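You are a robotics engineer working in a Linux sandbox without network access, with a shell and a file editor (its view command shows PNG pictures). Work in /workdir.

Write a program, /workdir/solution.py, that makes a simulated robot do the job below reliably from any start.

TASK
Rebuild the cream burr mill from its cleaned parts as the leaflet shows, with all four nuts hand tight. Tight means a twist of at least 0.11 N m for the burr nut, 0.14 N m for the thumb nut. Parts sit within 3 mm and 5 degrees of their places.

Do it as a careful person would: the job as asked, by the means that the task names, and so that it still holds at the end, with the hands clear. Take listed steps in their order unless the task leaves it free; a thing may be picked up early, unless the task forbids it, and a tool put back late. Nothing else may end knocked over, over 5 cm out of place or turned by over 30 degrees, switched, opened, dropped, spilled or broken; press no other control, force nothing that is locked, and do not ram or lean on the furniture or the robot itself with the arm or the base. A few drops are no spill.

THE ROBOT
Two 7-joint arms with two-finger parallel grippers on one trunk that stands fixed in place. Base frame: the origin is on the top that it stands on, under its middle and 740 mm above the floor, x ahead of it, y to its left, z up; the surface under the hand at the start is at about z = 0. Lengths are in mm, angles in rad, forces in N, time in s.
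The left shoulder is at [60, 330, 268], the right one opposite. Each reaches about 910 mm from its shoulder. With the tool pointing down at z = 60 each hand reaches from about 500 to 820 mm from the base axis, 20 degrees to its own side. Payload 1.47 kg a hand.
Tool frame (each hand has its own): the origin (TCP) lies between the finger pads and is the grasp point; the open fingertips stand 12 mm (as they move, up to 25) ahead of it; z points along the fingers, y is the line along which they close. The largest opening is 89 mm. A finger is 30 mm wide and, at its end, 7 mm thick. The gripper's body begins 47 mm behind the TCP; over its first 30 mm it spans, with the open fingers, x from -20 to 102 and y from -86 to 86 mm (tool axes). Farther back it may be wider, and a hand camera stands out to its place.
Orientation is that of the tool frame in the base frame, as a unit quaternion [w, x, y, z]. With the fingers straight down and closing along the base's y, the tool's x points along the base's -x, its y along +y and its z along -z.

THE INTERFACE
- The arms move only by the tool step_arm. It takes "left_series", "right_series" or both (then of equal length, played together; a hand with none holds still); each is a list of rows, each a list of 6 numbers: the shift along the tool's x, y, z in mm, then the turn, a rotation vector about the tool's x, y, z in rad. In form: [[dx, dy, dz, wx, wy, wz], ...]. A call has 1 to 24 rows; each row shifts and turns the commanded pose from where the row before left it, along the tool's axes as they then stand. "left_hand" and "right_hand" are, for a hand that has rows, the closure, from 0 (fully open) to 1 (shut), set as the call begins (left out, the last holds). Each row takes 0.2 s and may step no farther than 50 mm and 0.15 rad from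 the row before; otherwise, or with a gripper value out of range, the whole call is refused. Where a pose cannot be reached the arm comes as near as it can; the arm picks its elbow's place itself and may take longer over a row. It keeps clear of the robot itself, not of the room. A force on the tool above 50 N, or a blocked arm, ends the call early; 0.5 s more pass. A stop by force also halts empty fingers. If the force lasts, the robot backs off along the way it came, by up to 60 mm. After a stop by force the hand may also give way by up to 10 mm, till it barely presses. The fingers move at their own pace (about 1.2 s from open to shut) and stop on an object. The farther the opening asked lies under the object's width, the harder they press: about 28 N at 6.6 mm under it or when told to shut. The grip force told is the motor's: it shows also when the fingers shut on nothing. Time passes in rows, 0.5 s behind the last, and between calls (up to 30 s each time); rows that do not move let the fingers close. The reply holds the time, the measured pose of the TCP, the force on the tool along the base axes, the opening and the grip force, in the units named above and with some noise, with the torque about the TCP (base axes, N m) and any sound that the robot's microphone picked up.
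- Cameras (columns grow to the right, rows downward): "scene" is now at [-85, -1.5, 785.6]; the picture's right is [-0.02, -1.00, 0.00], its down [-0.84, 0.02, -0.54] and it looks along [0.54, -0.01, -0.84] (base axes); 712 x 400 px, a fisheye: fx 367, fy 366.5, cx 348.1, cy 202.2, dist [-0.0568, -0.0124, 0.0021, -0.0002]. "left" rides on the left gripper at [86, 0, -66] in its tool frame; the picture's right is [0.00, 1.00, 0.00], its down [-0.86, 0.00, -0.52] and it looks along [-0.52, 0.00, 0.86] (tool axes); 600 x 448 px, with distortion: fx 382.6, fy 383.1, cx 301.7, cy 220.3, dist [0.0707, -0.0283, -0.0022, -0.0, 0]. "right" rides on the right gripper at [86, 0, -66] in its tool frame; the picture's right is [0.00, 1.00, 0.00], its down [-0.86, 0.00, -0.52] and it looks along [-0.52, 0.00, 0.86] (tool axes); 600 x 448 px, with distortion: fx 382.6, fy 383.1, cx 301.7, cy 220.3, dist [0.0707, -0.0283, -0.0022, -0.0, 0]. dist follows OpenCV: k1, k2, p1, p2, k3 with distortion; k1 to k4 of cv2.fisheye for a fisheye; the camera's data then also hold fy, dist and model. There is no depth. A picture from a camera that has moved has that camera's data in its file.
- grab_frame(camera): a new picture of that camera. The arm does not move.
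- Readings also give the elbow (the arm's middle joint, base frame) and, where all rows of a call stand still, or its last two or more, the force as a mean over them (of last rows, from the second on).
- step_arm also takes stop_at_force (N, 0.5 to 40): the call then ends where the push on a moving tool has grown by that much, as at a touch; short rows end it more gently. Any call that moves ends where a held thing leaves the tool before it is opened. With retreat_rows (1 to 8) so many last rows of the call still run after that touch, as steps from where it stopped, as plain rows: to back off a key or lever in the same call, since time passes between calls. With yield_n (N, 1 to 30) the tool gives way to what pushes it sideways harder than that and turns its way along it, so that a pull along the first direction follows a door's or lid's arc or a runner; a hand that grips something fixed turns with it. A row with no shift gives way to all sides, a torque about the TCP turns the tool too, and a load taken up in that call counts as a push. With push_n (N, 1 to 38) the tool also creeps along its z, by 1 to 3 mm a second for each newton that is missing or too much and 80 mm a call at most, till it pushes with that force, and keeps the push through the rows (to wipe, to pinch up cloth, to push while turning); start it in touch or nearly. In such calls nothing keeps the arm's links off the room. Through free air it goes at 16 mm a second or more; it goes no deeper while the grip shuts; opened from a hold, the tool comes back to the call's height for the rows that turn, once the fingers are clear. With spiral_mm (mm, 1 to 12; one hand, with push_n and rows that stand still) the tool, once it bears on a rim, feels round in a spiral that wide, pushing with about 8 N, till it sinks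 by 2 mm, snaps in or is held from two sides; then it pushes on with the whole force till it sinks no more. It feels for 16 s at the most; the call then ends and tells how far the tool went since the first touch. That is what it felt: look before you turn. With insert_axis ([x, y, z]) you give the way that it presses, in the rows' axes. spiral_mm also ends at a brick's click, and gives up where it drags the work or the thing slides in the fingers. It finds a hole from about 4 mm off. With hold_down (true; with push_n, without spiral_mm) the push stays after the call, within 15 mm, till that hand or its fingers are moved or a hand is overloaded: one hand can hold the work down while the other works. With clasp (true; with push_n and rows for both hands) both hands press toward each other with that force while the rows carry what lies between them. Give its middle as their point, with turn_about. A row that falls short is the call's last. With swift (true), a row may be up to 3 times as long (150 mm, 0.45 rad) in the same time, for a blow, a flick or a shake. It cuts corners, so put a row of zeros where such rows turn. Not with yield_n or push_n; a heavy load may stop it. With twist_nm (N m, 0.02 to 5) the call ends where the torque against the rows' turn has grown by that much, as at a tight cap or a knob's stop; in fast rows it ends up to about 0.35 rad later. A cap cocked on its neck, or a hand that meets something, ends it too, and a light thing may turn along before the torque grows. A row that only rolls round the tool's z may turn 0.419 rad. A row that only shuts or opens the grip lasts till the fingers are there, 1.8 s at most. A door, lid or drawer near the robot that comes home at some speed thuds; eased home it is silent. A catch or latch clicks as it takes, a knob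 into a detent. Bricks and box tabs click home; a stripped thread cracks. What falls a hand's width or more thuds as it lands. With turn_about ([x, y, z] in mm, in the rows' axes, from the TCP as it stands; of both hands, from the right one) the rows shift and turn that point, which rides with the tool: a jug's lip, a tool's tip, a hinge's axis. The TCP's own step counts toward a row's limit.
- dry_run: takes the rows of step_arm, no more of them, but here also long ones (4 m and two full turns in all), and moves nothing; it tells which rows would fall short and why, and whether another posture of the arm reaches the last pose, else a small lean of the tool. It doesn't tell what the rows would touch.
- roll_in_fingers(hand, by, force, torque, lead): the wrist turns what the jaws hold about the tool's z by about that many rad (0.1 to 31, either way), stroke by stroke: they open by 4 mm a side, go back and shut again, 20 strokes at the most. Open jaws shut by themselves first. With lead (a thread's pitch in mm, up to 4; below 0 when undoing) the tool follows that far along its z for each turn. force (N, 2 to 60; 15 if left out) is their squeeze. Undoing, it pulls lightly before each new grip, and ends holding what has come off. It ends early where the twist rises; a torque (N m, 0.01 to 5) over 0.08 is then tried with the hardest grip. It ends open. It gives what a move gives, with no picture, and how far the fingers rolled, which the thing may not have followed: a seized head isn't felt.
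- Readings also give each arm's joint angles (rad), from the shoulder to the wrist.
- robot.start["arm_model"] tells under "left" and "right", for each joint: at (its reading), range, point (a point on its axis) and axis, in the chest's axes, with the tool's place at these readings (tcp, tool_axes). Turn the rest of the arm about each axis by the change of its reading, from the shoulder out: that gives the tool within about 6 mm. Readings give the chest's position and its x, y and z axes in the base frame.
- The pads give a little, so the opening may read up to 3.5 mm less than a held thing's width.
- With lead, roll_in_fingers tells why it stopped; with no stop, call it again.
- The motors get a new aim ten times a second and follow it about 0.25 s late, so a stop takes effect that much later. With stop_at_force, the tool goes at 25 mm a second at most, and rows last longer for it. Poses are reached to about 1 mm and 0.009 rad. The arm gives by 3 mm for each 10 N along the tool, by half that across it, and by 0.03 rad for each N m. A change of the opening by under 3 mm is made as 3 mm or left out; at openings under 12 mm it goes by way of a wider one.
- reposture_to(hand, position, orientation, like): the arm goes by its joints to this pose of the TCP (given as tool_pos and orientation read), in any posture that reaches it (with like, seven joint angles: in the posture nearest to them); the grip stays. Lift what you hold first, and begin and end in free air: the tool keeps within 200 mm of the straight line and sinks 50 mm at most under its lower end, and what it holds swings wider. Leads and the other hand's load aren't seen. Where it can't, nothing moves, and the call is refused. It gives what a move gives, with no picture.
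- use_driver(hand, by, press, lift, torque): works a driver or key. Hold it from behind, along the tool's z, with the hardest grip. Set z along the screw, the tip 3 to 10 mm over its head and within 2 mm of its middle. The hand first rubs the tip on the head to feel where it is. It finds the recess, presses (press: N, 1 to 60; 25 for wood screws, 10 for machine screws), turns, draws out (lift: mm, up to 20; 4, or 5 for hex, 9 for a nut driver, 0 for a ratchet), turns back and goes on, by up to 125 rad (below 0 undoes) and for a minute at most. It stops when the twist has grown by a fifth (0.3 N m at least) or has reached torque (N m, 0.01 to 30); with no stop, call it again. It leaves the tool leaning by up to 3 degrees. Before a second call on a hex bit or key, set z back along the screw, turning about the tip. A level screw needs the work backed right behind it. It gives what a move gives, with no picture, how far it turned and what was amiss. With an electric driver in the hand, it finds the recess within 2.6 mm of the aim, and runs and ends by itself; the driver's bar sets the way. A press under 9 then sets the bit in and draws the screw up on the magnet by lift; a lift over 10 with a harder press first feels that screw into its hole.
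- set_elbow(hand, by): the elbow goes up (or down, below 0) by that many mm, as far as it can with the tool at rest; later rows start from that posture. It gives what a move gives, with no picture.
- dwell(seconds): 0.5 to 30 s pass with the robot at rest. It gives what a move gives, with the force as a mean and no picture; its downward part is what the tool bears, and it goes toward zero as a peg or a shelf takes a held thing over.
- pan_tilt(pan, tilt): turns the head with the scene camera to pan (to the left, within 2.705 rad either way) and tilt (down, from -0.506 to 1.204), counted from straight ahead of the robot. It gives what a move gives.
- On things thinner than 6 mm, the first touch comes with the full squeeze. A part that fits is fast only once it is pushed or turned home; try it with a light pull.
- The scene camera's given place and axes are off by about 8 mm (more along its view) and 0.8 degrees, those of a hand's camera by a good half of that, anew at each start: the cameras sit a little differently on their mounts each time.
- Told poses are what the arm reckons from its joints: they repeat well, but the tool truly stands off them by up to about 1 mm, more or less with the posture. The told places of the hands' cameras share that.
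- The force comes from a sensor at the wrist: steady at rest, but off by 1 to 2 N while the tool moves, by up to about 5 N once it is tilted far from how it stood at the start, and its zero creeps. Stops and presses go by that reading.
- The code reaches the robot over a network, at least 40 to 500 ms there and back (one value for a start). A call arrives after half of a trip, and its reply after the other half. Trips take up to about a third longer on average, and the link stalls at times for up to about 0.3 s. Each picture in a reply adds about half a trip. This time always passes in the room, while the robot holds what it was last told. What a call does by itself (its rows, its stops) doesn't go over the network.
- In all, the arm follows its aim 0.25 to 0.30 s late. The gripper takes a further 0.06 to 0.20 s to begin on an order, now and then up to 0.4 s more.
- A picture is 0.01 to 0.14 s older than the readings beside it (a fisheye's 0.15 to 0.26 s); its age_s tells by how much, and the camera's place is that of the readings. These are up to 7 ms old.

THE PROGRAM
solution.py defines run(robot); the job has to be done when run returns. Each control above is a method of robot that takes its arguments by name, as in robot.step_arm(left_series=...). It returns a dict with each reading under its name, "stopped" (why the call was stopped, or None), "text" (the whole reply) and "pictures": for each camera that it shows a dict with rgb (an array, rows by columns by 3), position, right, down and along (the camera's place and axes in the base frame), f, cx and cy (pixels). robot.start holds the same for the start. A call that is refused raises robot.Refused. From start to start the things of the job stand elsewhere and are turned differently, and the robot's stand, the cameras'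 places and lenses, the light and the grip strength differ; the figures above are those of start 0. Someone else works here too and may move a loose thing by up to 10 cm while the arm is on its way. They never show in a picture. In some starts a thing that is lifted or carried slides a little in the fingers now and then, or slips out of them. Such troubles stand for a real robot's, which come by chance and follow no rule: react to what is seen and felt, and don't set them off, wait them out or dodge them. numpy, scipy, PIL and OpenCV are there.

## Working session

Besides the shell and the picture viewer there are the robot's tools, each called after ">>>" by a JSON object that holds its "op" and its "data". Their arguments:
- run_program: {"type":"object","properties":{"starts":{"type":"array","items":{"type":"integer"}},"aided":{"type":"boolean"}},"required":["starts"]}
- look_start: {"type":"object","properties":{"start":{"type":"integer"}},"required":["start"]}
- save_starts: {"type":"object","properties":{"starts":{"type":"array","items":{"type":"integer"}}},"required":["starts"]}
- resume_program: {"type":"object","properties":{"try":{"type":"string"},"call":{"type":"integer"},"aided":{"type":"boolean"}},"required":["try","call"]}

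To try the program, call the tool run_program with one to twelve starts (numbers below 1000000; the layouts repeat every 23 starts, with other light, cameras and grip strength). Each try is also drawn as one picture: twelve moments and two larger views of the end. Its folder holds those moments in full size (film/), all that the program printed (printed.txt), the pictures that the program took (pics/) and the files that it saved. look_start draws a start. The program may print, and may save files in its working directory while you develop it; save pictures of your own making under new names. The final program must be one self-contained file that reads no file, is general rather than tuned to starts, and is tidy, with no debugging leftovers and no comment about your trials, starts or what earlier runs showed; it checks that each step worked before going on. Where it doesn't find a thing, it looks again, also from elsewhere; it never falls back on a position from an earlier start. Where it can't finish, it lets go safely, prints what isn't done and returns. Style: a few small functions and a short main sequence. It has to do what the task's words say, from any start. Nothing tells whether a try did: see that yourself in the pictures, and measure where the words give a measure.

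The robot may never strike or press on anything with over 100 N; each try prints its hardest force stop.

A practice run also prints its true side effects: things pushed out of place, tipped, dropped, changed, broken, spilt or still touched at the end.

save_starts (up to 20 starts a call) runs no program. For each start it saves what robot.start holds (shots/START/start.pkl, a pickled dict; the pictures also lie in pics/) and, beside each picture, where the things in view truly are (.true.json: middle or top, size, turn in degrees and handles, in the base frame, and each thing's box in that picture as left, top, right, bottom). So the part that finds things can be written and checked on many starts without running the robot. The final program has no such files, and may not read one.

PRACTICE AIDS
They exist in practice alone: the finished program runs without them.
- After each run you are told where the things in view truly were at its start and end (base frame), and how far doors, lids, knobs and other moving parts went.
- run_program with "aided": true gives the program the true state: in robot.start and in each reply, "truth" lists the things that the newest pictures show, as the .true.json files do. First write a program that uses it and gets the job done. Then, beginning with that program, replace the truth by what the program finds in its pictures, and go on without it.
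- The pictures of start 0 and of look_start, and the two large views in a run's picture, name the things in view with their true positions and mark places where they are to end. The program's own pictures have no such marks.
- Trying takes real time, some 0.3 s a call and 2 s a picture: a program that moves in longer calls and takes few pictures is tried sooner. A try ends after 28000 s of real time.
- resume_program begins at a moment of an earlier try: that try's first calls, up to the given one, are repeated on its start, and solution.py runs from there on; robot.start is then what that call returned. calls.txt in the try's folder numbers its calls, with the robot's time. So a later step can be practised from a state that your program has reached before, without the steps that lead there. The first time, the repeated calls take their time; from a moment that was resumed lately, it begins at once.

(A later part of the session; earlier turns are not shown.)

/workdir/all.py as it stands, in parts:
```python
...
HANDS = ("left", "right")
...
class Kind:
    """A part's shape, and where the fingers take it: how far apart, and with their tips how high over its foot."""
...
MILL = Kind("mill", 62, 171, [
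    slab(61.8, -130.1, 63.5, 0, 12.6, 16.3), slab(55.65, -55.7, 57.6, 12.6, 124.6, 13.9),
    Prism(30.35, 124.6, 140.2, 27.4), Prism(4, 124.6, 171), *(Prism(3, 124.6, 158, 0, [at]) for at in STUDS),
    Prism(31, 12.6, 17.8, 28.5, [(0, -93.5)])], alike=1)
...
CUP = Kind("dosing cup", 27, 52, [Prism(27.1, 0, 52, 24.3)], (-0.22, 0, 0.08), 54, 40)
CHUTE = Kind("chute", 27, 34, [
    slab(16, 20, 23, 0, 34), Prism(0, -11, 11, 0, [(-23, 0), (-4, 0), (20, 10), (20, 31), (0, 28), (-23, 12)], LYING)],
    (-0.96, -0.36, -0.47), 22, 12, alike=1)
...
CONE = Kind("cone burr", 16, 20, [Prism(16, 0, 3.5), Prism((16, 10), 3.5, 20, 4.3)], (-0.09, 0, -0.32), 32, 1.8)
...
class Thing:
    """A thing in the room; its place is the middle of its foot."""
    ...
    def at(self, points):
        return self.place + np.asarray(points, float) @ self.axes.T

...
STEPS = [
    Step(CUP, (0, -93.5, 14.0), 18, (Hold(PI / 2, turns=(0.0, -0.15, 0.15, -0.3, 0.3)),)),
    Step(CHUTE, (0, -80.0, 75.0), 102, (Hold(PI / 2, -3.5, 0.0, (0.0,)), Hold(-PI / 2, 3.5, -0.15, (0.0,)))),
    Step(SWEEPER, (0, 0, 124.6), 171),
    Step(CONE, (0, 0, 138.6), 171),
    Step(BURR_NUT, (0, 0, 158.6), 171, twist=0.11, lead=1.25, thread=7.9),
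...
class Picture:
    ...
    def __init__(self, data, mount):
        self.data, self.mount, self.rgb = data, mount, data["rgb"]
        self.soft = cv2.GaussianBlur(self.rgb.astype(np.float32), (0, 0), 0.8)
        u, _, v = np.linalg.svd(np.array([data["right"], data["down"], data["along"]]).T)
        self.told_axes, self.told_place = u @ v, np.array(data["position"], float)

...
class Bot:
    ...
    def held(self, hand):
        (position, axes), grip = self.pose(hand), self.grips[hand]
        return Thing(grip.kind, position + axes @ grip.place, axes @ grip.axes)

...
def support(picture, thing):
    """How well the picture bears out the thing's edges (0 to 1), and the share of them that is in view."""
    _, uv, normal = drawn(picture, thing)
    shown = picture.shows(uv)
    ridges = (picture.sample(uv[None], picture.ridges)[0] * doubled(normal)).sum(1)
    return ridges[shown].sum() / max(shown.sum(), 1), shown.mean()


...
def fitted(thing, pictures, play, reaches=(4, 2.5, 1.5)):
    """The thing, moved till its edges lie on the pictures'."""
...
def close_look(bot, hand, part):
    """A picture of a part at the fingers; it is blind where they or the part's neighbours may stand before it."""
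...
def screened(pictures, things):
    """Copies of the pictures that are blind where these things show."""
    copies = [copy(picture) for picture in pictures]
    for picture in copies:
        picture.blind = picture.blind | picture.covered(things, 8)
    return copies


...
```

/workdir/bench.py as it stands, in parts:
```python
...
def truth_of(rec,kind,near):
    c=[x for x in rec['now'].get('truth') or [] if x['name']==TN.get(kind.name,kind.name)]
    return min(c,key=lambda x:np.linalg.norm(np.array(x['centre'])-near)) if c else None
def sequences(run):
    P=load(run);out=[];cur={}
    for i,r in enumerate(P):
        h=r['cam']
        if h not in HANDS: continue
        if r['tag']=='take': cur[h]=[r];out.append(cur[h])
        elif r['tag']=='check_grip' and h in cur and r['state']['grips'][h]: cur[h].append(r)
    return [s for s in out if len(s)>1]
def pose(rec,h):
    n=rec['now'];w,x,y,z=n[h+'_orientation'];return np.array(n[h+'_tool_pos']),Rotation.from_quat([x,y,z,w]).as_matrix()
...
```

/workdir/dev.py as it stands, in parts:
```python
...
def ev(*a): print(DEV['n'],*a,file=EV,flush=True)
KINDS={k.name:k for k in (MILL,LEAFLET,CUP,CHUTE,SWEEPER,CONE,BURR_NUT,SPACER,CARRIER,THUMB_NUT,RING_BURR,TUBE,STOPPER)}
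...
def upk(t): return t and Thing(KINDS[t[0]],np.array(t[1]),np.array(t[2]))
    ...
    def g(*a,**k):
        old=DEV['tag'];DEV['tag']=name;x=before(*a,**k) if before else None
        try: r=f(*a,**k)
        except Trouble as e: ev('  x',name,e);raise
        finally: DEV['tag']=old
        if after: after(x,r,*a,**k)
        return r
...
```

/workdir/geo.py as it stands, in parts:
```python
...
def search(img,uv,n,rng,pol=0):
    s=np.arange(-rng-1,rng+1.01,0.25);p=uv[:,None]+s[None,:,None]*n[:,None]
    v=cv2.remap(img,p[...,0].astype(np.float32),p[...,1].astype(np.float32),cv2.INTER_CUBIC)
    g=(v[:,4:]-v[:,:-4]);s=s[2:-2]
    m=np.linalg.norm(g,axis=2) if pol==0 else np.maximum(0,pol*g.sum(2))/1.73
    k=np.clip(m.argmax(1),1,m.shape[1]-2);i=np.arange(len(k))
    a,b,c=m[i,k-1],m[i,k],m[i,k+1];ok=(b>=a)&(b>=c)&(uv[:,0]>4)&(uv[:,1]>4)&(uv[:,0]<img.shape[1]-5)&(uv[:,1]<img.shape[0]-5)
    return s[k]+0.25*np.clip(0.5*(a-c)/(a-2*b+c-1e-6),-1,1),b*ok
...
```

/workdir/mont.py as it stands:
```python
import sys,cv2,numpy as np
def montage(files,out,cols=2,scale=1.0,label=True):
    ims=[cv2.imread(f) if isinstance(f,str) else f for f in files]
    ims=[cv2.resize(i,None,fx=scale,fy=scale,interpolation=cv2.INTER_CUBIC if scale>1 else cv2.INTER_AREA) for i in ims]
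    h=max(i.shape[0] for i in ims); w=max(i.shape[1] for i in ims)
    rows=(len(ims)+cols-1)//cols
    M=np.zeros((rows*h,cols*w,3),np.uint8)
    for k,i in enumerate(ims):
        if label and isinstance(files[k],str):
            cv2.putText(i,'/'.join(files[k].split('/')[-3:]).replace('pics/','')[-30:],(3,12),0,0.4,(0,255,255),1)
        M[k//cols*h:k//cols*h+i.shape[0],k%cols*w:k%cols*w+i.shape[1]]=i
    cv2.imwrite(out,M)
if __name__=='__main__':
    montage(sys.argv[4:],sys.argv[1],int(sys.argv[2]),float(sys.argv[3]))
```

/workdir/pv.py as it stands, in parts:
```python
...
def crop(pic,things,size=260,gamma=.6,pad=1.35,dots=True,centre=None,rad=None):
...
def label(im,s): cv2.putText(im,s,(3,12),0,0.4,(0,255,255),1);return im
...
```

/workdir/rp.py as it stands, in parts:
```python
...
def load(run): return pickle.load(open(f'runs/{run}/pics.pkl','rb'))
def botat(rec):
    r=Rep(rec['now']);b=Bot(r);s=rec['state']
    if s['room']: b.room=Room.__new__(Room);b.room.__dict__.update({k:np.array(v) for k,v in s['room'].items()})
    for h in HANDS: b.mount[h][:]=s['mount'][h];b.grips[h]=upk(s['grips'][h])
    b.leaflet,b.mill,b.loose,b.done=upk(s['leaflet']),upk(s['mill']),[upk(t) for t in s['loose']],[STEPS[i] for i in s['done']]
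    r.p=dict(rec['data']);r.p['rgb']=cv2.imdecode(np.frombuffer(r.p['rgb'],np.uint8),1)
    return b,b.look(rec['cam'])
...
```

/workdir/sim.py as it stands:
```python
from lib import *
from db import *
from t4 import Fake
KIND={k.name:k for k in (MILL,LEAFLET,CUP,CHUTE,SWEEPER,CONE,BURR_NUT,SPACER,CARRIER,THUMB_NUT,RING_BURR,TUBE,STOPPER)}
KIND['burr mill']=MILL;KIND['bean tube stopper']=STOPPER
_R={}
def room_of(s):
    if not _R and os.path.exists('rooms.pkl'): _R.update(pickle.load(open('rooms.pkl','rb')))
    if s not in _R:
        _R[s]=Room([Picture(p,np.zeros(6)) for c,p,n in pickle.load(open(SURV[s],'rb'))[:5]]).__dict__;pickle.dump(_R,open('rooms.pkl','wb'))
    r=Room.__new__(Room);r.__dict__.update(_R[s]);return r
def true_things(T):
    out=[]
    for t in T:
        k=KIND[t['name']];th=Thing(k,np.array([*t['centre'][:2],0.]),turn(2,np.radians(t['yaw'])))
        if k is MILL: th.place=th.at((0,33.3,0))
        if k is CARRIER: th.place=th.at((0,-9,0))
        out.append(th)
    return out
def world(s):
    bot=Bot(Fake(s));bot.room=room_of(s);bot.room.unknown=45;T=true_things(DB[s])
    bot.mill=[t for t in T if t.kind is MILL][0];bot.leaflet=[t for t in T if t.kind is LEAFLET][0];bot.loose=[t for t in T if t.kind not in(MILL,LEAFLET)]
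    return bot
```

```bash
cd /workdir && cat pv.py lib.py && ls runs | tail -14 && du -sh runs && df -h . | tail -1 && python3 - <<'E'
from rp import *
P=load('038_start0')
r=[r for r in P if r['tag']=='check_grip'][5]
for t in r['now']['truth'][:6]: print(t)
E
```

```text
from sim import *
def crop(pic,things,size=260,gamma=.6,pad=1.35,dots=True,centre=None,rad=None):
    t=things[0];eye=pic.camera()[0];c=t.at((0,0,t.kind.height/2)) if centre is None else centre
    uv=pic.project(c);r=(rad or np.hypot(t.kind.radius,t.kind.height/2)*pad)*pic.data['f']/((c-eye)@pic.camera()[1][:,2]);k=size/2/r
    M=np.array([[k,0,size/2-k*uv[0]],[0,k,size/2-k*uv[1]]])
    im=cv2.warpAffine(pic.rgb[...,::-1].copy(),M,(size,size),flags=cv2.INTER_CUBIC);im=(255*(im/255.)**gamma).astype(np.uint8)
    if dots:
        for t in things:
            for p in pic.project(t.at(t.edges(eye)[0]))@M[:,:2].T+M[:,2]:
                if np.abs(p).max()<5000: cv2.circle(im,(int(p[0]*8),int(p[1]*8)),7,(0,255,0),-1,cv2.LINE_AA,3)
    return im
def label(im,s): cv2.putText(im,s,(3,12),0,0.4,(0,255,255),1);return im
def pose_of(n,h):
    w,x,y,z=n[h+'_orientation'];return np.array(n[h+'_tool_pos']),Rotation.from_quat([x,y,z,w]).as_matrix()
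CAM=np.array([[0,1,0],[-0.856,0,-0.517],[-0.517,0,0.856]]).T
def mkpic(p,mount=None,gap=89,n=None,h=None):
    pic=Picture(p,np.zeros(6) if mount is None else mount.copy());ax=pic.told_axes@CAM.T;u,_,v=np.linalg.svd(ax);ax=u@v
    pic.tool=pic.told_place-ax@EYE,ax
    if n is not None:
        gap=n[h+'_finger_gap'];pic.tool=np.array(n[h+'_tool_pos']),ax;pic.told_place=pic.tool[0]+ax@EYE
    pic.gap=gap;pic.blind=pic.covered([fingers(*pic.tool,gap)],3);return pic
import glob,pickle,warnings,time,sys,json
exec(compile(''.join(open(f).read() for f in sorted(glob.glob('src/[a-z]_*.py'))),'all.py','exec'))
open('all.py','w').write(''.join(open(f).read() for f in sorted(glob.glob('src/[a-z]_*.py'))))
from mont import montage
np.set_printoptions(precision=1,suppress=True,linewidth=200)
036_start2
037_start2
038_start0
038_start1
038_start10
038_start11
038_start12
038_start3
038_start4
038_start5
038_start6
038_start7
038_start8
038_start9
3.4G	runs
/dev/vda        252G  5.0G   77G   7% /
{'name': 'burr mill', 'centre': [273.0, -130.0, 86.0], 'size': [124.0, 194.0, 171.0], 'yaw': 31.0, 'tilt': 0, 'foot_top_z': [0.0, 171.0]}
{'name': 'dosing cup', 'centre': [306.0, -182.0, 40.0], 'size': [54.0, 54.0, 52.0], 'yaw': -115.0, 'tilt': 0, 'foot_top_z': [14.0, 66.0]}
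{'name': 'chute', 'centre': [297.0, -171.0, 93.0], 'size': [32.0, 46.0, 34.0], 'yaw': 31.0, 'tilt': 1, 'foot_top_z': [75.0, 110.0]}
{'name': 'sweeper wheel', 'centre': [121.0, -246.0, 7.0], 'size': [49.0, 49.0, 14.0], 'yaw': 1.0, 'tilt': 0, 'foot_top_z': [0.0, 14.0]}
{'name': 'cone burr', 'centre': [-52.0, -149.0, 10.0], 'size': [32.0, 32.0, 20.0], 'yaw': 176.0, 'tilt': 0, 'foot_top_z': [0.0, 20.0]}
{'name': 'spacer', 'centre': [416.0, -205.0, 8.0], 'size': [14.0, 14.0, 16.0], 'yaw': -141.0, 'tilt': 0, 'foot_top_z': [0.0, 16.0]}
```

```bash
cd /workdir && cat > st1.py <<'E'
# stats of the last 'spot' error per kind
import re,glob,sys,numpy as np,collections
D=collections.defaultdict(list)
for f in sorted(glob.glob(f'runs/{sys.argv[1]}_*/ev.txt')):
    kind=None;last=None
    for l in open(f):
        m=re.search(r'STEP \d+ (.*?) t=',l)
        if m: kind=m.group(1)
        m=re.search(r'spot \S+ e\((.*?),(.*?),(.*?)\).* (\S+)/(\S+) c',l)
        if m: last=(np.hypot(float(m[1]),float(m[2])),float(m[4]))
        if ' took' in l and last: D[kind].append(last)
for k,v in D.items():
    v=np.array(v);print(k,len(v),'err med %.1f max %.1f'%(np.median(v[:,0]),v[:,0].max()),'sup med %.2f min %.2f'%(np.median(v[:,1]),v[:,1].min()))
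E
python3 st1.py 038
```

```text
dosing cup 17 err med 0.9 max 1.9 sup med 0.45 min 0.37
chute 18 err med 1.3 max 3.7 sup med 0.45 min 0.30
sweeper wheel 26 err med 0.8 max 2.4 sup med 0.40 min 0.23
cone burr 12 err med 2.3 max 4.7 sup med 0.23 min 0.15
burr nut 8 err med 1.3 max 2.4 sup med 0.46 min 0.40
spacer 13 err med 1.2 max 2.2 sup med 0.49 min 0.37
burr carrier 2 err med 9.1 max 16.6 sup med 0.27 min 0.20
thumb nut 6 err med 1.5 max 1.9 sup med 0.40 min 0.37
ring burr 2 err med 2.0 max 2.6 sup med 0.36 min 0.29
bean tube 2 err med 0.9 max 1.0 sup med 0.42 min 0.33
stopper 4 err med 1.1 max 1.7 sup med 0.35 min 0.24
```

```bash
cd /workdir && cat > q1.py <<'E'
from bench import *
import sys
K=KINDS[sys.argv[1]];ims=[]
for s in (0,1,3,4,5,6,7,8,9,10,11,12):
    try: S=sequences(f'038_start{s}')
    except Exception as e: continue
    for q in S:
        h=q[0]['cam']
        if q[1]['state']['grips'][h][0]!=K.name: continue
        b,p=botat(q[0]);g=upk(q[1]['state']['grips'][h]);b.grips[h]=g
        t=b.held(h)
        ims.append(label(crop(p,[t],220,dots=False),f'{s}:{q[0]["n"]}'));
        b,p=botat(q[1]);ims.append(crop(p,[b.held(h)],220))
        break
montage(ims[:18],'/tmp/v.png',6)
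E
python3 q1.py "cone burr"
```

```text
(no output)
```

View /tmp/v.png

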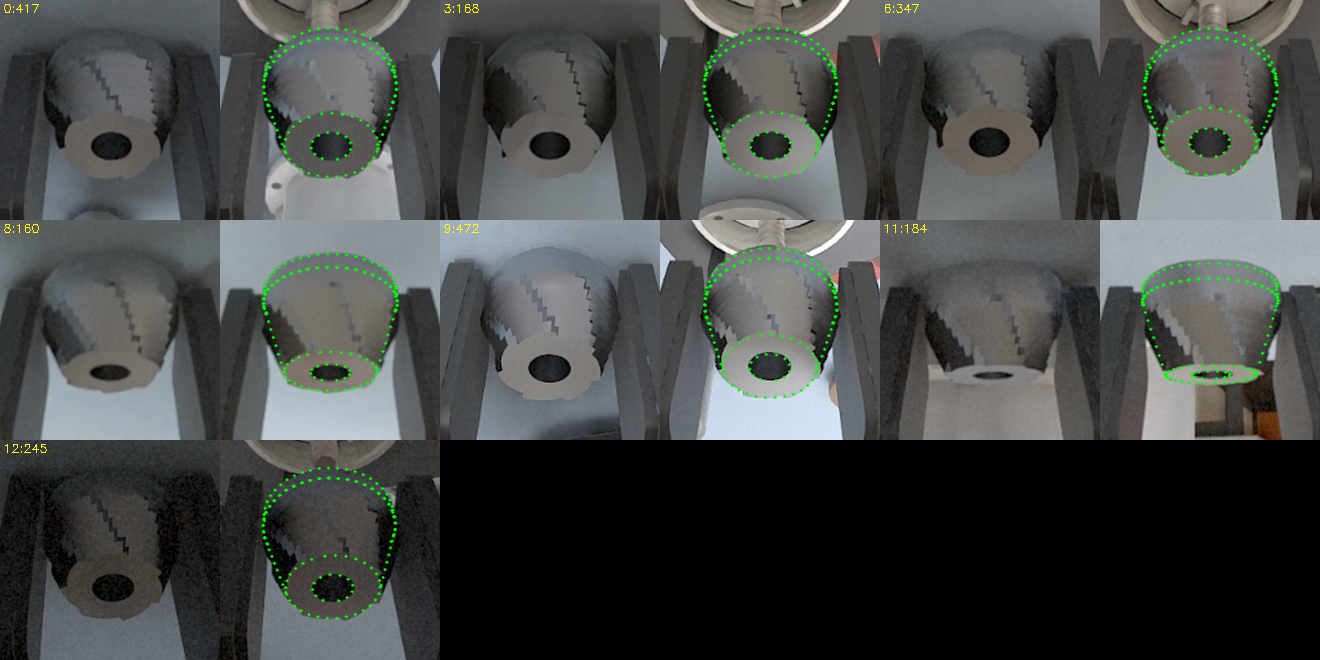

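```bash
cd /workdir && cat > q2.py <<'E'
# dataset of insertions: aim pictures + final (seated) tool pose
from bench import *
import re
def insertions(run):
    P=load(run);out=[]
    for q in sequences(run):
        h=q[0]['cam'];k=q[1]['state']['grips'][h][0];st=STEPS[len(q[1]['state']['done'])]
        aims=[];
        for r in q[1:]:
            b=None;p,a=pose(r,h);g=upk(r['state']['grips'][h]);t=truth_of(r,KINDS[k],p);m=truth_of(r,MILL,p)
            if t is None or m is None: continue
            aims.append((r,t,m))
        if len(aims)>=3: out.append((q[0],st,h,aims))
    return out
if __name__=='__main__':
  for s in (0,1,3,4,5,6,7,8,9,10,11,12):
    for take,st,h,aims in insertions(f'038_start{s}'):
        if st.guide or st.kind in (CUP,CHUTE): continue
        (r1,t1,m1),(r2,t2,m2),(r3,t3,m3)=aims[:3]
        p3,a3=pose(r3,h);g=upk(r2['state']['grips'][h]);mill=upk(r3['state']['mill'])
        e=(p3+a3@g.place-mill.at(st.seat))
        print(s,st.kind.name[:8],h[0],r1['n'],'true foot',t3['foot_top_z'][0],'err tool xy',(e@a3)[:2],'z %.1f'%e[2],'mill moved',np.array(m3['centre'])[:2]-m1['centre'][:2],m3['yaw']-m1['yaw'])
E
python3 q2.py
```

```text
0 sweeper  l 179 true foot 125.0 err tool xy [-0.3 -0.4] z 1.1 mill moved [0. 0.] 0.0
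0 sweeper  l 234 true foot 125.0 err tool xy [-0.2  0.4] z 0.4 mill moved [0. 1.] 0.0
0 sweeper  l 288 true foot 125.0 err tool xy [-2.2 -0. ] z -0.1 mill moved [0. 0.] 0.0
0 sweeper  l 343 true foot 125.0 err tool xy [-1.3 -0.5] z -0.4 mill moved [0. 0.] 0.0
0 cone bur r 424 true foot 139.0 err tool xy [-1.4  0.4] z 0.5 mill moved [0. 0.] 0.0
0 burr nut l 459 true foot 167.0 err tool xy [-1.1  0.1] z 8.0 mill moved [0. 0.] 0.0
0 spacer l 543 true foot 125.0 err tool xy [-0.7 -0.8] z -0.6 mill moved [-2.  0.] -1.0
0 spacer r 578 true foot 125.0 err tool xy [-0.5 -0.4] z -0.1 mill moved [0. 0.] 0.0
0 spacer r 611 true foot 125.0 err tool xy [-1.  -0.4] z -1.5 mill moved [0. 0.] 0.0
0 burr car r 646 true foot 147.0 err tool xy [0.7 4.1] z 9.3 mill moved [2. 3.] 2.0
0 thumb nu r 699 true foot 150.0 err tool xy [-0.1 -0.6] z 2.7 mill moved [0. 0.] 0.0
0 thumb nu l 770 true foot 150.0 err tool xy [-1.4  0.2] z 1.9 mill moved [0. 0.] 0.0
0 thumb nu r 837 true foot 150.0 err tool xy [-0.3  0. ] z 2.4 mill moved [1. 0.] 0.0
3 sweeper  l 146 true foot 125.0 err tool xy [-1.1  0.3] z 0.4 mill moved [0. 0.] 0.0
3 cone bur l 177 true foot 139.0 err tool xy [-1.6 -0.3] z -0.4 mill moved [0. 0.] 0.0
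3 burr nut l 210 true foot 167.0 err tool xy [-0.5 -0.1] z 8.3 mill moved [0. 0.] 0.0
3 spacer l 292 true foot 125.0 err tool xy [-1.1 -0. ] z 1.0 mill moved [0. 0.] 0.0
3 spacer r 344 true foot 125.0 err tool xy [-2.5  0.5] z -0.3 mill moved [0. 0.] 0.0
4 sweeper  l 174 true foot 125.0 err tool xy [-0.9 -0.7] z -0.1 mill moved [0. 0.] 0.0
4 sweeper  l 232 true foot 125.0 err tool xy [ 0.9 -0.3] z 0.3 mill moved [0. 0.] 0.0
4 sweeper  l 284 true foot 125.0 err tool xy [-0.6 -0.3] z 0.1 mill moved [0. 0.] 0.0
4 sweeper  l 338 true foot 125.0 err tool xy [ 0.  -0.1] z -0.2 mill moved [0. 0.] 0.0
4 sweeper  l 391 true foot 125.0 err tool xy [-0.6 -0.1] z 0.1 mill moved [0. 0.] 0.0
4 sweeper  l 443 true foot 125.0 err tool xy [-0.3 -0.3] z 0.0 mill moved [0. 0.] 0.0
6 sweeper  l 323 true foot 125.0 err tool xy [-0.8  0.4] z 1.3 mill moved [0. 0.] 0.0
6 cone bur l 357 true foot 139.0 err tool xy [-1.1  0.8] z -0.3 mill moved [0. 0.] 0.0
6 burr nut l 406 true foot 167.0 err tool xy [-0.2  0.2] z 8.3 mill moved [ 0. -1.] 0.0
7 sweeper  r 192 true foot 125.0 err tool xy [-0.3 -0.7] z 0.3 mill moved [0. 0.] 0.0
8 sweeper  r 133 true foot 125.0 err tool xy [-1.3  0.2] z 1.3 mill moved [0. 0.] 0.0
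8 cone bur r 221 true foot 141.0 err tool xy [5.9 0.6] z 6.3 mill moved [1. 0.] 0.0
9 sweeper  r 428 true foot 125.0 err tool xy [-2.1 -0.7] z -0.4 mill moved [0. 0.] 0.0
9 cone bur r 481 true foot 159.0 err tool xy [-1.6  0.1] z 25.0 mill moved [0. 0.] 0.0
9 cone bur r 538 true foot 139.0 err tool xy [-2.5 -0.2] z 0.1 mill moved [0. 0.] 0.0
9 burr nut r 571 true foot 167.0 err tool xy [-0.7 -0.7] z 8.6 mill moved [0. 0.] 0.0
10 sweeper  l 214 true foot 125.0 err tool xy [0.7 0.4] z -0.3 mill moved [0. 0.] 0.0
10 sweeper  l 265 true foot 125.0 err tool xy [0.5 0. ] z 0.5 mill moved [0. 0.] 0.0
10 sweeper  l 316 true foot 125.0 err tool xy [0.5 0.3] z 0.2 mill moved [0. 0.] 0.0
10 sweeper  l 368 true foot 125.0 err tool xy [0.3 0.4] z 0.5 mill moved [0. 0.] 0.0
10 sweeper  l 419 true foot 125.0 err tool xy [1.  0.3] z 0.6 mill moved [0. 0.] 0.0
10 sweeper  l 467 true foot 125.0 err tool xy [0.8 0.1] z 0.6 mill moved [0. 0.] 0.0
11 sweeper  l 158 true foot 125.0 err tool xy [-1.6  0.2] z -0.0 mill moved [0. 0.] 0.0
11 cone bur l 217 true foot 139.0 err tool xy [ 0.8 -0. ] z 1.0 mill moved [0. 0.] 0.0
11 burr nut r 267 true foot 167.0 err tool xy [0.  0.3] z 8.7 mill moved [0. 0.] 0.0
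11 spacer r 346 true foot 125.0 err tool xy [-0.4 -0.2] z 0.4 mill moved [0. 0.] 0.0
11 spacer r 377 true foot 125.0 err tool xy [-0.2 -0.3] z 0.3 mill moved [0. 0.] 0.0
12 sweeper  l 171 true foot 125.0 err tool xy [-0.8 -0.1] z 0.4 mill moved [0. 0.] 0.0
12 sweeper  l 221 true foot 125.0 err tool xy [-0.5  0.8] z -0.3 mill moved [0. 0.] 0.0
12 cone bur l 254 true foot 139.0 err tool xy [-0.7 -0.2] z -0.2 mill moved [0. 0.] 0.0
12 burr nut r 283 true foot 167.0 err tool xy [-0.1  0.4] z 7.3 mill moved [0. 1.] 0.0
12 spacer r 368 true foot 125.0 err tool xy [-2.1 -0.7] z 0.5 mill moved [0. 0.] 0.0
12 spacer l 401 true foot 125.0 err tool xy [-0.5 -0.6] z 0.3 mill moved [0. 0.] 0.0
12 spacer l 439 true foot 125.0 err tool xy [-0.6  0.1] z 0.8 mill moved [0. 0.] 0.0
12 burr car l 467 true foot 141.0 err tool xy [0.7 0.2] z 0.6 mill moved [ 0. -1.] 0.0
12 thumb nu l 501 true foot 150.0 err tool xy [-0.7  0.3] z 3.0 mill moved [1. 0.] 0.0
12 thumb nu l 570 true foot 150.0 err tool xy [-1.1  0.3] z 3.2 mill moved [0. 1.] 0.0
12 thumb nu l 641 true foot 150.0 err tool xy [-0.3  0.6] z 2.1 mill moved [ 0. -1.] 0.0
```

```bash
cd /workdir && cat > q3.py <<'E'
from q2 import *
import os
def data():
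    if os.path.exists('/tmp/ins.pkl'): return pickle.load(open('/tmp/ins.pkl','rb'))
    D=[]
    for s in (0,1,3,4,5,6,7,8,9,10,11,12):
        for take,st,h,aims in insertions(f'038_start{s}'):
            D.append((s,take,STEPS.index(st),h,aims))
    pickle.dump(D,open('/tmp/ins.pkl','wb'));return D
TOP=Kind('mill',62,171,MILL.prisms[1:-1],alike=1)
class NearThing(Thing):
    lo=110
    def edges(s,eye,fineness=1.):
        p,a=Thing.edges(s,eye,fineness);k=p[:,2]>s.lo;return p[k],a[k]
    def moved(s,by): t=Thing.moved(s,by);return NearThing(t.kind,t.place,t.axes)
def views(aims,h):
    out=[]
    for r,_,_ in aims[:2]:
        b,p=botat(r);p=close_look(b,h,b.held(h));out+=screened([p],[b.held(h)]+b.mounted)
    return b,out
if __name__=='__main__':
  R=[]
  for s,take,i,h,aims in data():
    st=STEPS[i]
    if st.guide or st.kind in (CUP,CHUTE,CONE): continue
    (r1,t1,m1),(r2,t2,m2),(r3,t3,m3)=aims[:3]
    if t3['foot_top_z'][0]>st.rest+2 or np.abs(np.array(m3['centre'])-m1['centre']).max()>1: continue
    p3,a3=pose(r3,h);g=upk(r1['state']['grips'][h]);ref=p3+a3@g.place
    b,V=views(aims,h);row=[]
    for cls,zp,vs in ((Thing,.7,V),(Thing,0,V),(NearThing,0,V),(NearThing,.7,V),(NearThing,0,V[1:]),(NearThing,3,V)):
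        m=fitted(cls(MILL,b.mill.place,b.mill.axes),vs,np.array([3,3,zp,0,0,.03]),(4,2.5,1.5))
        e=(ref-m.at(st.seat))@a3;row+=[e[0],e[1],m.place[2]]
    R.append(row);print(s,st.kind.name[:6],h[0],np.array(row))
  R=np.array(R);np.set_printoptions(precision=2);print(R.mean(0));print(R.std(0))
E
python3 q3.py | tail -32
```

```text
4 sweepe l [-0.3 -0.4  0.4 -0.3 -0.4  0.  -0.4 -0.3  0.  -0.5 -0.3  0.4 -0.4 -0.2  0.  -0.5 -0.3  0.5]
4 sweepe l [ 0.4 -0.4  0.3  0.4 -0.4  0.   0.3 -0.1  0.   0.3 -0.1  0.4  0.5  0.2  0.   0.2 -0.1  0.7]
4 sweepe l [-0.3 -0.3  0.6 -0.2 -0.3  0.  -0.5 -0.1  0.  -0.6 -0.2  0.6 -0.4 -0.   0.  -0.6 -0.2  0.8]
4 sweepe l [-0.1 -0.3  0.5 -0.1 -0.2  0.  -0.3 -0.1  0.  -0.4 -0.1  0.5 -0.3 -0.   0.  -0.4 -0.1  0.6]
6 sweepe l [-1.7  0.4  1.4 -1.5  0.4  0.  -1.3  0.3  0.  -1.7  0.3  1.4 -1.4  0.5  0.  -1.8  0.3  1.8]
6 burr n l [-0.5  0.2  2.  -0.5  0.   0.  -0.3 -0.   0.  -0.3  0.1  1.9 -0.3  0.   0.  -0.4  0.1  2.4]
7 sweepe r [-0.4 -0.7  0.9 -0.3 -0.8  0.  -1.  -0.7  0.  -1.3 -0.6  1.1 -1.  -0.4  0.  -1.4 -0.6  1.6]
8 sweepe r [-1.5 -0.1  1.7 -1.3 -0.1  0.  -1.2 -0.   0.  -1.5 -0.1  1.7 -1.1  0.1  0.  -1.6 -0.1  2.1]
9 sweepe r [-2.9 -0.5  1.9 -2.9 -0.5  0.  -2.2 -0.1  0.  -2.9 -0.4  1.7 -2.1 -0.1  0.  -3.  -0.5  2.2]
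9 burr n r [-1.2 -0.7  2.5 -1.3 -0.9  0.  -1.4 -0.8  0.  -1.4 -0.6  2.4 -1.6 -0.8  0.  -1.5 -0.7  2.8]
10 sweepe l [ 1.   0.1 -0.5  0.9  0.1  0.   0.  -0.1  0.  -0.2 -0.1  0.7 -0.1  0.   0.  -0.3 -0.2  1.1]
10 sweepe l [ 1.1 -0.1 -0.4  1.  -0.2  0.   0.  -0.4  0.  -0.1 -0.4  0.9  0.  -0.4  0.  -0.2 -0.4  1.1]
10 sweepe l [0.9 0.3 0.5 1.  0.3 0.  0.7 0.4 0.  0.6 0.5 0.7 0.2 0.7 0.  0.5 0.5 0.9]
10 sweepe l [ 0.5  0.5 -0.3  0.4  0.4  0.  -0.5  0.2  0.  -0.6  0.1  1.  -0.3  0.2  0.  -0.7  0.1  1.3]
10 sweepe l [ 1.5  0.3 -0.5  1.4  0.3  0.   0.5 -0.1  0.   0.3 -0.1  0.7  0.4  0.1  0.   0.3 -0.1  1. ]
10 sweepe l [ 1.2 -0.1 -0.4  1.2 -0.1  0.   0.4 -0.4  0.   0.3 -0.4  0.5  0.2 -0.   0.   0.2 -0.5  1.1]
11 sweepe l [-1.5  0.1  0.9 -1.4  0.1  0.  -1.4  0.2  0.  -1.5  0.1  0.9 -1.4  0.3  0.  -1.6  0.1  1. ]
11 burr n r [-0.3  0.2  1.6 -0.1 -0.   0.  -1.2 -0.   0.  -1.2  0.1  1.5 -1.1 -0.1  0.  -1.3  0.1  1.8]
11 spacer r [-0.3 -0.   1.  -0.4  0.2  0.  -0.6  0.2  0.  -1.1  0.   1.2 -0.7  0.2  0.  -1.2 -0.   1.5]
11 spacer r [-0.1 -0.1  1.1  0.2 -0.3  0.   0.1 -0.5  0.  -0.2 -0.2  1.1  0.1 -0.8  0.  -0.2 -0.1  1.3]
12 sweepe l [-1.2 -0.2  1.8 -0.9 -0.2  0.  -1.3 -0.3  0.  -1.5 -0.2  1.9 -1.2 -0.3  0.  -1.5 -0.1  2.4]
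12 sweepe l [-0.7  0.8  1.1 -0.6  0.6  0.  -1.1  0.7  0.  -1.2  0.8  1.  -1.   0.8  0.  -1.3  0.9  1.4]
12 burr n r [-0.3  0.4  1.4 -0.2  0.3  0.  -0.   0.4  0.  -0.1  0.5  1.5  0.   0.5  0.  -0.2  0.6  2. ]
12 spacer r [-2.  -0.6  1.1 -1.8 -0.6  0.  -2.  -0.5  0.  -2.5 -0.5  1.1 -2.1 -0.4  0.  -2.7 -0.5  1.5]
12 spacer l [-0.5 -0.3  1.5 -0.1 -0.5  0.  -0.1 -0.6  0.  -0.5 -0.3  1.5 -0.4 -0.7  0.  -0.5 -0.3  1.7]
12 spacer l [-0.7  0.1 -0.2 -0.8  0.1  0.  -1.1 -0.2  0.  -1.2  0.1  0.5 -1.2 -0.2  0.  -2.   0.   2.5]
12 burr c l [ 0.1  0.2  1.4  0.2  0.2  0.  -0.6  0.4  0.  -0.7  0.4  1.4 -0.7  0.4  0.  -0.8  0.4  2. ]
12 thumb  l [-1.   0.2  0.9 -0.9  0.1  0.  -1.2  0.2  0.  -1.6  0.4  1.1 -1.1  0.1  0.  -1.7  0.5  1.7]
12 thumb  l [-1.   0.5  1.5 -0.1 -0.6  0.  -1.2  0.4  0.  -1.   0.5  1.5 -1.4  0.4  0.  -1.1  0.5  1.7]
12 thumb  l [-0.3  0.3  1.4 -0.2 -0.2  0.  -0.2 -0.2  0.  -0.4  0.3  1.4 -0.4  0.   0.  -0.4  0.5  2. ]
[-0.59 -0.07  0.93 -0.48 -0.14  0.   -0.75 -0.09  0.   -0.94 -0.04  1.05 -0.82 -0.04  0.   -1.05 -0.03  1.43]
[0.94 0.39 0.69 0.91 0.39 0.   0.77 0.37 0.   0.84 0.37 0.5  0.76 0.4  0.   0.92 0.39 0.64]
```

```bash
cd /workdir && cat > q4.py <<'E'
from q3 import *
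R=[];G=[]
for s,take,i,h,aims in data():
    st=STEPS[i]
    if st.guide or st.kind in (CUP,CHUTE,CONE): continue
    (r1,t1,m1),(r2,t2,m2),(r3,t3,m3)=aims[:3]
    if t3['foot_top_z'][0]>st.rest+2 or np.abs(np.array(m3['centre'])-m1['centre']).max()>1: continue
    p3,a3=pose(r3,h);g=upk(r1['state']['grips'][h]);ref=p3+a3@g.place
    b,V=views(aims,h);row=[]
    for cls,zp,vs in ((Thing,3,V),(NearThing,3,V),(NearThing,3,V[1:]),(NearThing,3,V[:1])):
        m=fitted(cls(MILL,b.mill.place,b.mill.axes),vs,np.array([3,3,zp,0,0,.03]),(4,2.5,1.5,1.5))
        e=(ref-m.at(st.seat))@a3;row+=[e[0],e[1],m.place[2]]
    R.append(row);G.append((s,h,st.kind.name))
R=np.array(R);np.set_printoptions(precision=2)
for j in range(4):
    x,y,z=R[:,3*j:3*j+3].T
    print(j,'z',z.mean().round(2),z.std().round(2),[(k,(x+k*z).mean().round(2),(x+k*z).std().round(2)) for k in (0,.5,.7,.9)],'y',y.mean().round(2),y.std().round(2))
import collections
D=collections.defaultdict(list)
for g,r in zip(G,R): D[g[:2]].append(f'{g[2][:2]} {r[3]+.75*r[5]:.1f}/{r[5]:.1f}')
for k,v in D.items(): print(k,v)
E
python3 q4.py
```

```text
0 z 1.14 0.87 [(0, np.float64(-0.61), np.float64(0.95)), (0.5, np.float64(-0.04), np.float64(0.74)), (0.7, np.float64(0.19), np.float64(0.71)), (0.9, np.float64(0.42), np.float64(0.73))] y -0.06 0.4
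1 z 1.43 0.65 [(0, np.float64(-1.05), np.float64(0.93)), (0.5, np.float64(-0.33), np.float64(0.82)), (0.7, np.float64(-0.05), np.float64(0.81)), (0.9, np.float64(0.24), np.float64(0.82))] y -0.03 0.39
2 z 1.41 0.62 [(0, np.float64(-1.12), np.float64(0.94)), (0.5, np.float64(-0.41), np.float64(0.83)), (0.7, np.float64(-0.13), np.float64(0.82)), (0.9, np.float64(0.15), np.float64(0.82))] y 0.03 0.41
3 z 1.44 0.65 [(0, np.float64(-1.03), np.float64(0.9)), (0.5, np.float64(-0.31), np.float64(0.79)), (0.7, np.float64(-0.02), np.float64(0.79)), (0.9, np.float64(0.27), np.float64(0.8))] y -0.1 0.39
(0, 'left') ['sw 0.7/1.3', 'sw 0.7/1.2', 'sw -1.4/1.1', 'sw -0.1/1.3', 'bu -0.3/1.4', 'th -1.0/1.1']
(0, 'right') ['sp 0.6/1.4', 'sp -2.0/2.3', 'th 0.1/1.6', 'th -0.6/-0.6']
(3, 'left') ['sw -0.1/1.7', 'bu 0.6/1.8', 'sp -0.7/1.6']
(3, 'right') ['sp -1.7/1.8']
(4, 'left') ['sw -0.4/0.3', 'sw 0.0/0.3', 'sw -0.2/0.5', 'sw 0.8/0.7', 'sw -0.1/0.8', 'sw 0.0/0.6']
(6, 'left') ['sw -0.5/1.8', 'bu 1.4/2.4']
(7, 'right') ['sw -0.3/1.6']
(8, 'right') ['sw 0.0/2.2']
(9, 'right') ['sw -1.3/2.2', 'bu 0.7/2.8']
(10, 'left') ['sw 0.5/1.1', 'sw 0.6/1.1', 'sw 1.2/0.9', 'sw 0.3/1.3', 'sw 1.0/1.0', 'sw 1.0/1.1']
(11, 'left') ['sw -0.8/1.0']
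(11, 'right') ['bu 0.1/1.8', 'sp -0.1/1.5', 'sp 0.8/1.3']
(12, 'left') ['sw 0.2/2.4', 'sw -0.3/1.4', 'sp 0.7/1.7', 'sp -0.2/2.5', 'bu 0.7/2.0', 'th -0.5/1.7', 'th 0.2/1.7', 'th 1.1/2.0']
(12, 'right') ['bu 1.3/2.0', 'sp -1.6/1.5']
```

```bash
cd /workdir && cat > q5.py <<'E'
from q3 import *
M=[]
for s in (0,1,3,4,5,6,7,8,9,10,11,12):
    S=pickle.load(open(f'runs/038_start{s}/states.pkl','rb'));st=list(S.values())[0]
    M+=[st['mount'][h] for h in HANDS]
M=np.array(M);np.set_printoptions(precision=2);print(M.mean(0)*[1,1,1,1e3,1e3,1e3],M.std(0)*[1,1,1,1e3,1e3,1e3])
# free z fit of parts standing on the table, in the spotted pictures
import collections
D=collections.defaultdict(list)
for s in (0,3,6,9,11,12):
    P=load(f'038_start{s}')
    for i,r in enumerate(P):
        if r['tag']=='take' and i>2 and all(x['tag']=='spotted' for x in P[i-3:i]):
            h=r['cam'];nx=[x for x in P[i+1:i+2] if x['state']['grips'][h]]
            if not nx: continue
            b,p=botat(r);b.grips[h]=upk(nx[0]['state']['grips'][h]);t=b.held(h)
            if abs(b.pose(h)[1][2,2])<.99: continue
            V=[close_look(botat(x)[0],h,t) for x in P[i-3:i]]
            f=fitted(t,V,np.array([3,3,3,0,0,.05]),(6,4,2.5,1.5,1.5))
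            D[t.kind.name].append(f.place[2]);print(s,h[0],t.kind.name,(f.place-t.place)@b.pose(h)[1],'z %.1f'%f.place[2],[round(support(v,f)[0],2) for v in V])
for k,v in D.items(): print(k,np.mean(v).round(2),np.std(v).round(2))
E
python3 q5.py | cut -c1-110 | sed 's/np.float32//g' | tail -62
```

```text
0 r ring burr [ 1.08 -0.09 -0.36] z 0.4 [np.float64(0.6), np.float64(0.46), np.float64(0.44)]
0 r bean tube [-0.15 -0.03  0.25] z -0.2 [np.float64(0.55), np.float64(0.51), np.float64(0.52)]
0 l stopper [ 0.92 -0.02 -0.81] z 0.8 [np.float64(0.5), np.float64(0.44), np.float64(0.29)]
3 r dosing cup [ 0.78 -0.85 -0.88] z 0.9 [np.float64(0.44), np.float64(0.57), np.float64(0.55)]
3 r chute [ 1.19 -0.1  -1.39] z 1.4 [np.float64(0.55), np.float64(0.61), np.float64(0.49)]
3 l sweeper wheel [ 1.05 -1.28 -0.58] z 0.6 [np.float64(0.47), np.float64(0.38), np.float64(0.43)]
3 l cone burr [ 2.56 -0.14 -2.  ] z 2.0 [np.float64(0.32), np.float64(0.32), np.float64(0.31)]
3 l burr nut [ 1.77  0.07 -1.91] z 1.9 [np.float64(0.64), np.float64(0.65), np.float64(0.61)]
3 l spacer [ 0.02 -0.1   0.18] z -0.2 [np.float64(0.52), np.float64(0.66), np.float64(0.51)]
3 r spacer [ 1.52 -1.22 -0.42] z 0.4 [np.float64(0.69), np.float64(0.67), np.float64(0.39)]
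6 r dosing cup [ 0.15  0.14 -0.13] z 0.1 [np.float64(0.55), np.float64(0.46), np.float64(0.44)]
6 l chute [-1.38 -0.65 -1.85] z 1.8 [np.float64(0.57), np.float64(0.66), np.float64(0.49)]
6 l chute [ 1.82 -0.37 -1.54] z 1.5 [np.float64(0.57), np.float64(0.63), np.float64(0.51)]
6 l chute [ 1.01  0.03 -1.69] z 1.7 [np.float64(0.57), np.float64(0.64), np.float64(0.48)]
6 l sweeper wheel [ 1.46 -0.12 -1.37] z 1.4 [np.float64(0.52), np.float64(0.51), np.float64(0.43)]
6 l cone burr [ 2.24 -0.74 -2.23] z 2.2 [np.float64(0.44), np.float64(0.25), np.float64(0.24)]
6 l burr nut [ 1.1   0.06 -1.53] z 1.5 [np.float64(0.62), np.float64(0.58), np.float64(0.51)]
9 r dosing cup [ 0.89  0.15 -0.92] z 0.9 [np.float64(0.44), np.float64(0.36), np.float64(0.52)]
9 r chute [ 3.53  0.74 -2.87] z 2.9 [np.float64(0.56), np.float64(0.56), np.float64(0.56)]
9 r chute [ 1.68 -0.47 -2.97] z 3.0 [np.float64(0.58), np.float64(0.58), np.float64(0.13)]
9 r chute [ 1.49  0.86 -3.09] z 3.1 [np.float64(0.55), np.float64(0.65), np.float64(0.47)]
9 r chute [ 4.38  0.48 -2.65] z 2.6 [np.float64(0.65), np.float64(0.62), np.float64(0.56)]
9 r chute [ 2.03  0.13 -3.02] z 3.0 [np.float64(0.6), np.float64(0.63), np.float64(0.57)]
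9 r sweeper wheel [ 1.93 -0.21 -1.19] z 1.2 [np.float64(0.53), np.float64(0.35), np.float64(0.3)]
9 r cone burr [ 1.47  0.24 -1.65] z 1.6 [np.float64(0.37), np.float64(0.3), np.float64(0.25)]
9 r cone burr [ 2.22 -0.38 -1.7 ] z 1.7 [np.float64(0.37), np.float64(0.27), np.float64(0.24)]
9 r burr nut [ 1.15 -0.43 -1.58] z 1.6 [np.float64(0.58), np.float64(0.51), np.float64(0.38)]
11 l dosing cup [-0.33  0.   -0.08] z 0.1 [np.float64(0.59), np.float64(0.57), np.float64(0.48)]
11 l chute [ 0.31  0.24 -0.6 ] z 0.6 [np.float64(0.56), np.float64(0.62), np.float64(0.55)]
11 l chute [ 1.09 -1.18 -1.37] z 1.4 [np.float64(0.65), np.float64(0.49), np.float64(0.61)]
11 l sweeper wheel [-0.22 -0.75 -0.06] z 0.1 [np.float64(0.54), np.float64(0.45), np.float64(0.41)]
11 l cone burr [ 0.47 -0.05 -0.75] z 0.7 [np.float64(0.35), np.float64(0.33), np.float64(0.27)]
11 r burr nut [ 0.98 -0.53 -1.21] z 1.2 [np.float64(0.55), np.float64(0.58), np.float64(0.5)]
11 r spacer [-1.23  0.34  1.19] z -1.2 [np.float64(0.59), np.float64(0.55), np.float64(0.43)]
11 r spacer [0.09 0.   0.11] z -0.1 [np.float64(0.56), np.float64(0.5), np.float64(0.47)]
12 l dosing cup [ 0.58 -0.65 -1.21] z 1.2 [np.float64(0.45), np.float64(0.43), np.float64(0.38)]
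12 l chute [ 1.4   0.19 -1.74] z 1.7 [np.float64(0.59), np.float64(0.58), np.float64(0.58)]
12 l sweeper wheel [ 0.08 -0.52  0.08] z -0.1 [np.float64(0.47), np.float64(0.36), np.float64(0.32)]
12 l sweeper wheel [ 1.24  0.   -0.9 ] z 0.9 [np.float64(0.54), np.float64(0.45), np.float64(0.34)]
12 l cone burr [ 2.14 -0.06 -1.61] z 1.6 [np.float64(0.31), np.float64(0.17), np.float64(0.18)]
12 r burr nut [ 1.72 -0.29 -1.83] z 1.8 [np.float64(0.65), np.float64(0.59), np.float64(0.55)]
12 r spacer [ 1.09 -0.4  -0.44] z 0.4 [np.float64(0.57), np.float64(0.56), np.float64(0.4)]
12 l spacer [ 0.36  0.58 -0.23] z 0.2 [np.float64(0.47), np.float64(0.42), np.float64(0.37)]
12 l spacer [ 0.25 -0.43 -0.24] z 0.2 [np.float64(0.56), np.float64(0.56), np.float64(0.49)]
12 l burr carrier [ 0.59 -0.28 -1.27] z 1.3 [np.float64(0.27), np.float64(0.31), np.float64(0.22)]
12 l thumb nut [ 0.02 -0.26  0.1 ] z -0.1 [np.float64(0.39), np.float64(0.42), np.float64(0.35)]
12 l thumb nut [ 0.07 -0.34  0.42] z -0.4 [np.float64(0.26), np.float64(0.35), np.float64(0.31)]
12 l thumb nut [ 0.59  0.09 -0.37] z 0.4 [np.float64(0.32), np.float64(0.39), np.float64(0.41)]
12 l ring burr [ 1.11 -0.02 -1.03] z 1.0 [np.float64(0.45), np.float64(0.38), np.float64(0.36)]
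12 l bean tube [ 0.45  0.42 -0.37] z 0.4 [np.float64(0.4), np.float64(0.39), np.float64(0.31)]
12 r stopper [ 1.08 -0.11 -0.87] z 0.9 [np.float64(0.46), np.float64(0.39), np.float64(0.3)]
dosing cup 0.59 0.43
chute 2.0 0.79
sweeper wheel 0.78 0.45
cone burr 1.6 0.46
burr nut 1.5 0.35
spacer -0.17 0.55
burr carrier 0.76 0.51
thumb nut 0.02 0.31
ring burr 0.7 0.33
bean tube 0.06 0.31
stopper 0.84 0.03
```

```bash
cd /workdir && cat > q6.py <<'E'
from bench import *
ims=[]
for s,j in ((12,0),(6,0),(6,1),(9,0),(11,0),(3,0)):
    P=load(f'038_start{s}')
    T=[i for i,r in enumerate(P) if r['tag']=='take' and P[i+1]['state']['grips'][r['cam']] and P[i+1]['state']['grips'][r['cam']][0]=='chute']
    i=T[j];r=P[i];h=r['cam'];b,p=botat(r);b.grips[h]=upk(P[i+1]['state']['grips'][h]);t=b.held(h)
    V=[close_look(botat(x)[0],h,t) for x in P[i-3:i]]
    f=fitted(t,V,np.array([3,3,3,0,0,.05]),(6,4,2.5,1.5,1.5))
    ims+=[label(crop(V[0],[f],325,pad=1.1),f'{s} z{f.place[2]:.1f}'),crop(V[1],[f],325,pad=1.1)]
montage(ims,'/tmp/v.png',4)
E
python3 q6.py
```

```text
Traceback (most recent call last):
  File "/workdir/q6.py", line 5, in <module>
    T=[i for i,r in enumerate(P) if r['tag']=='take' and P[i+1]['state']['grips'][r['cam']] and P[i+1]['state']['grips'][r['cam']][0]=='chute']
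                                                         ~^^^^^
IndexError: list index out of range
```

```bash
cd /workdir && sed -i 's/for i,r in enumerate(P) if/for i,r in enumerate(P[:-1]) if/' q6.py && python3 q6.py
```

```text
(no output)
```

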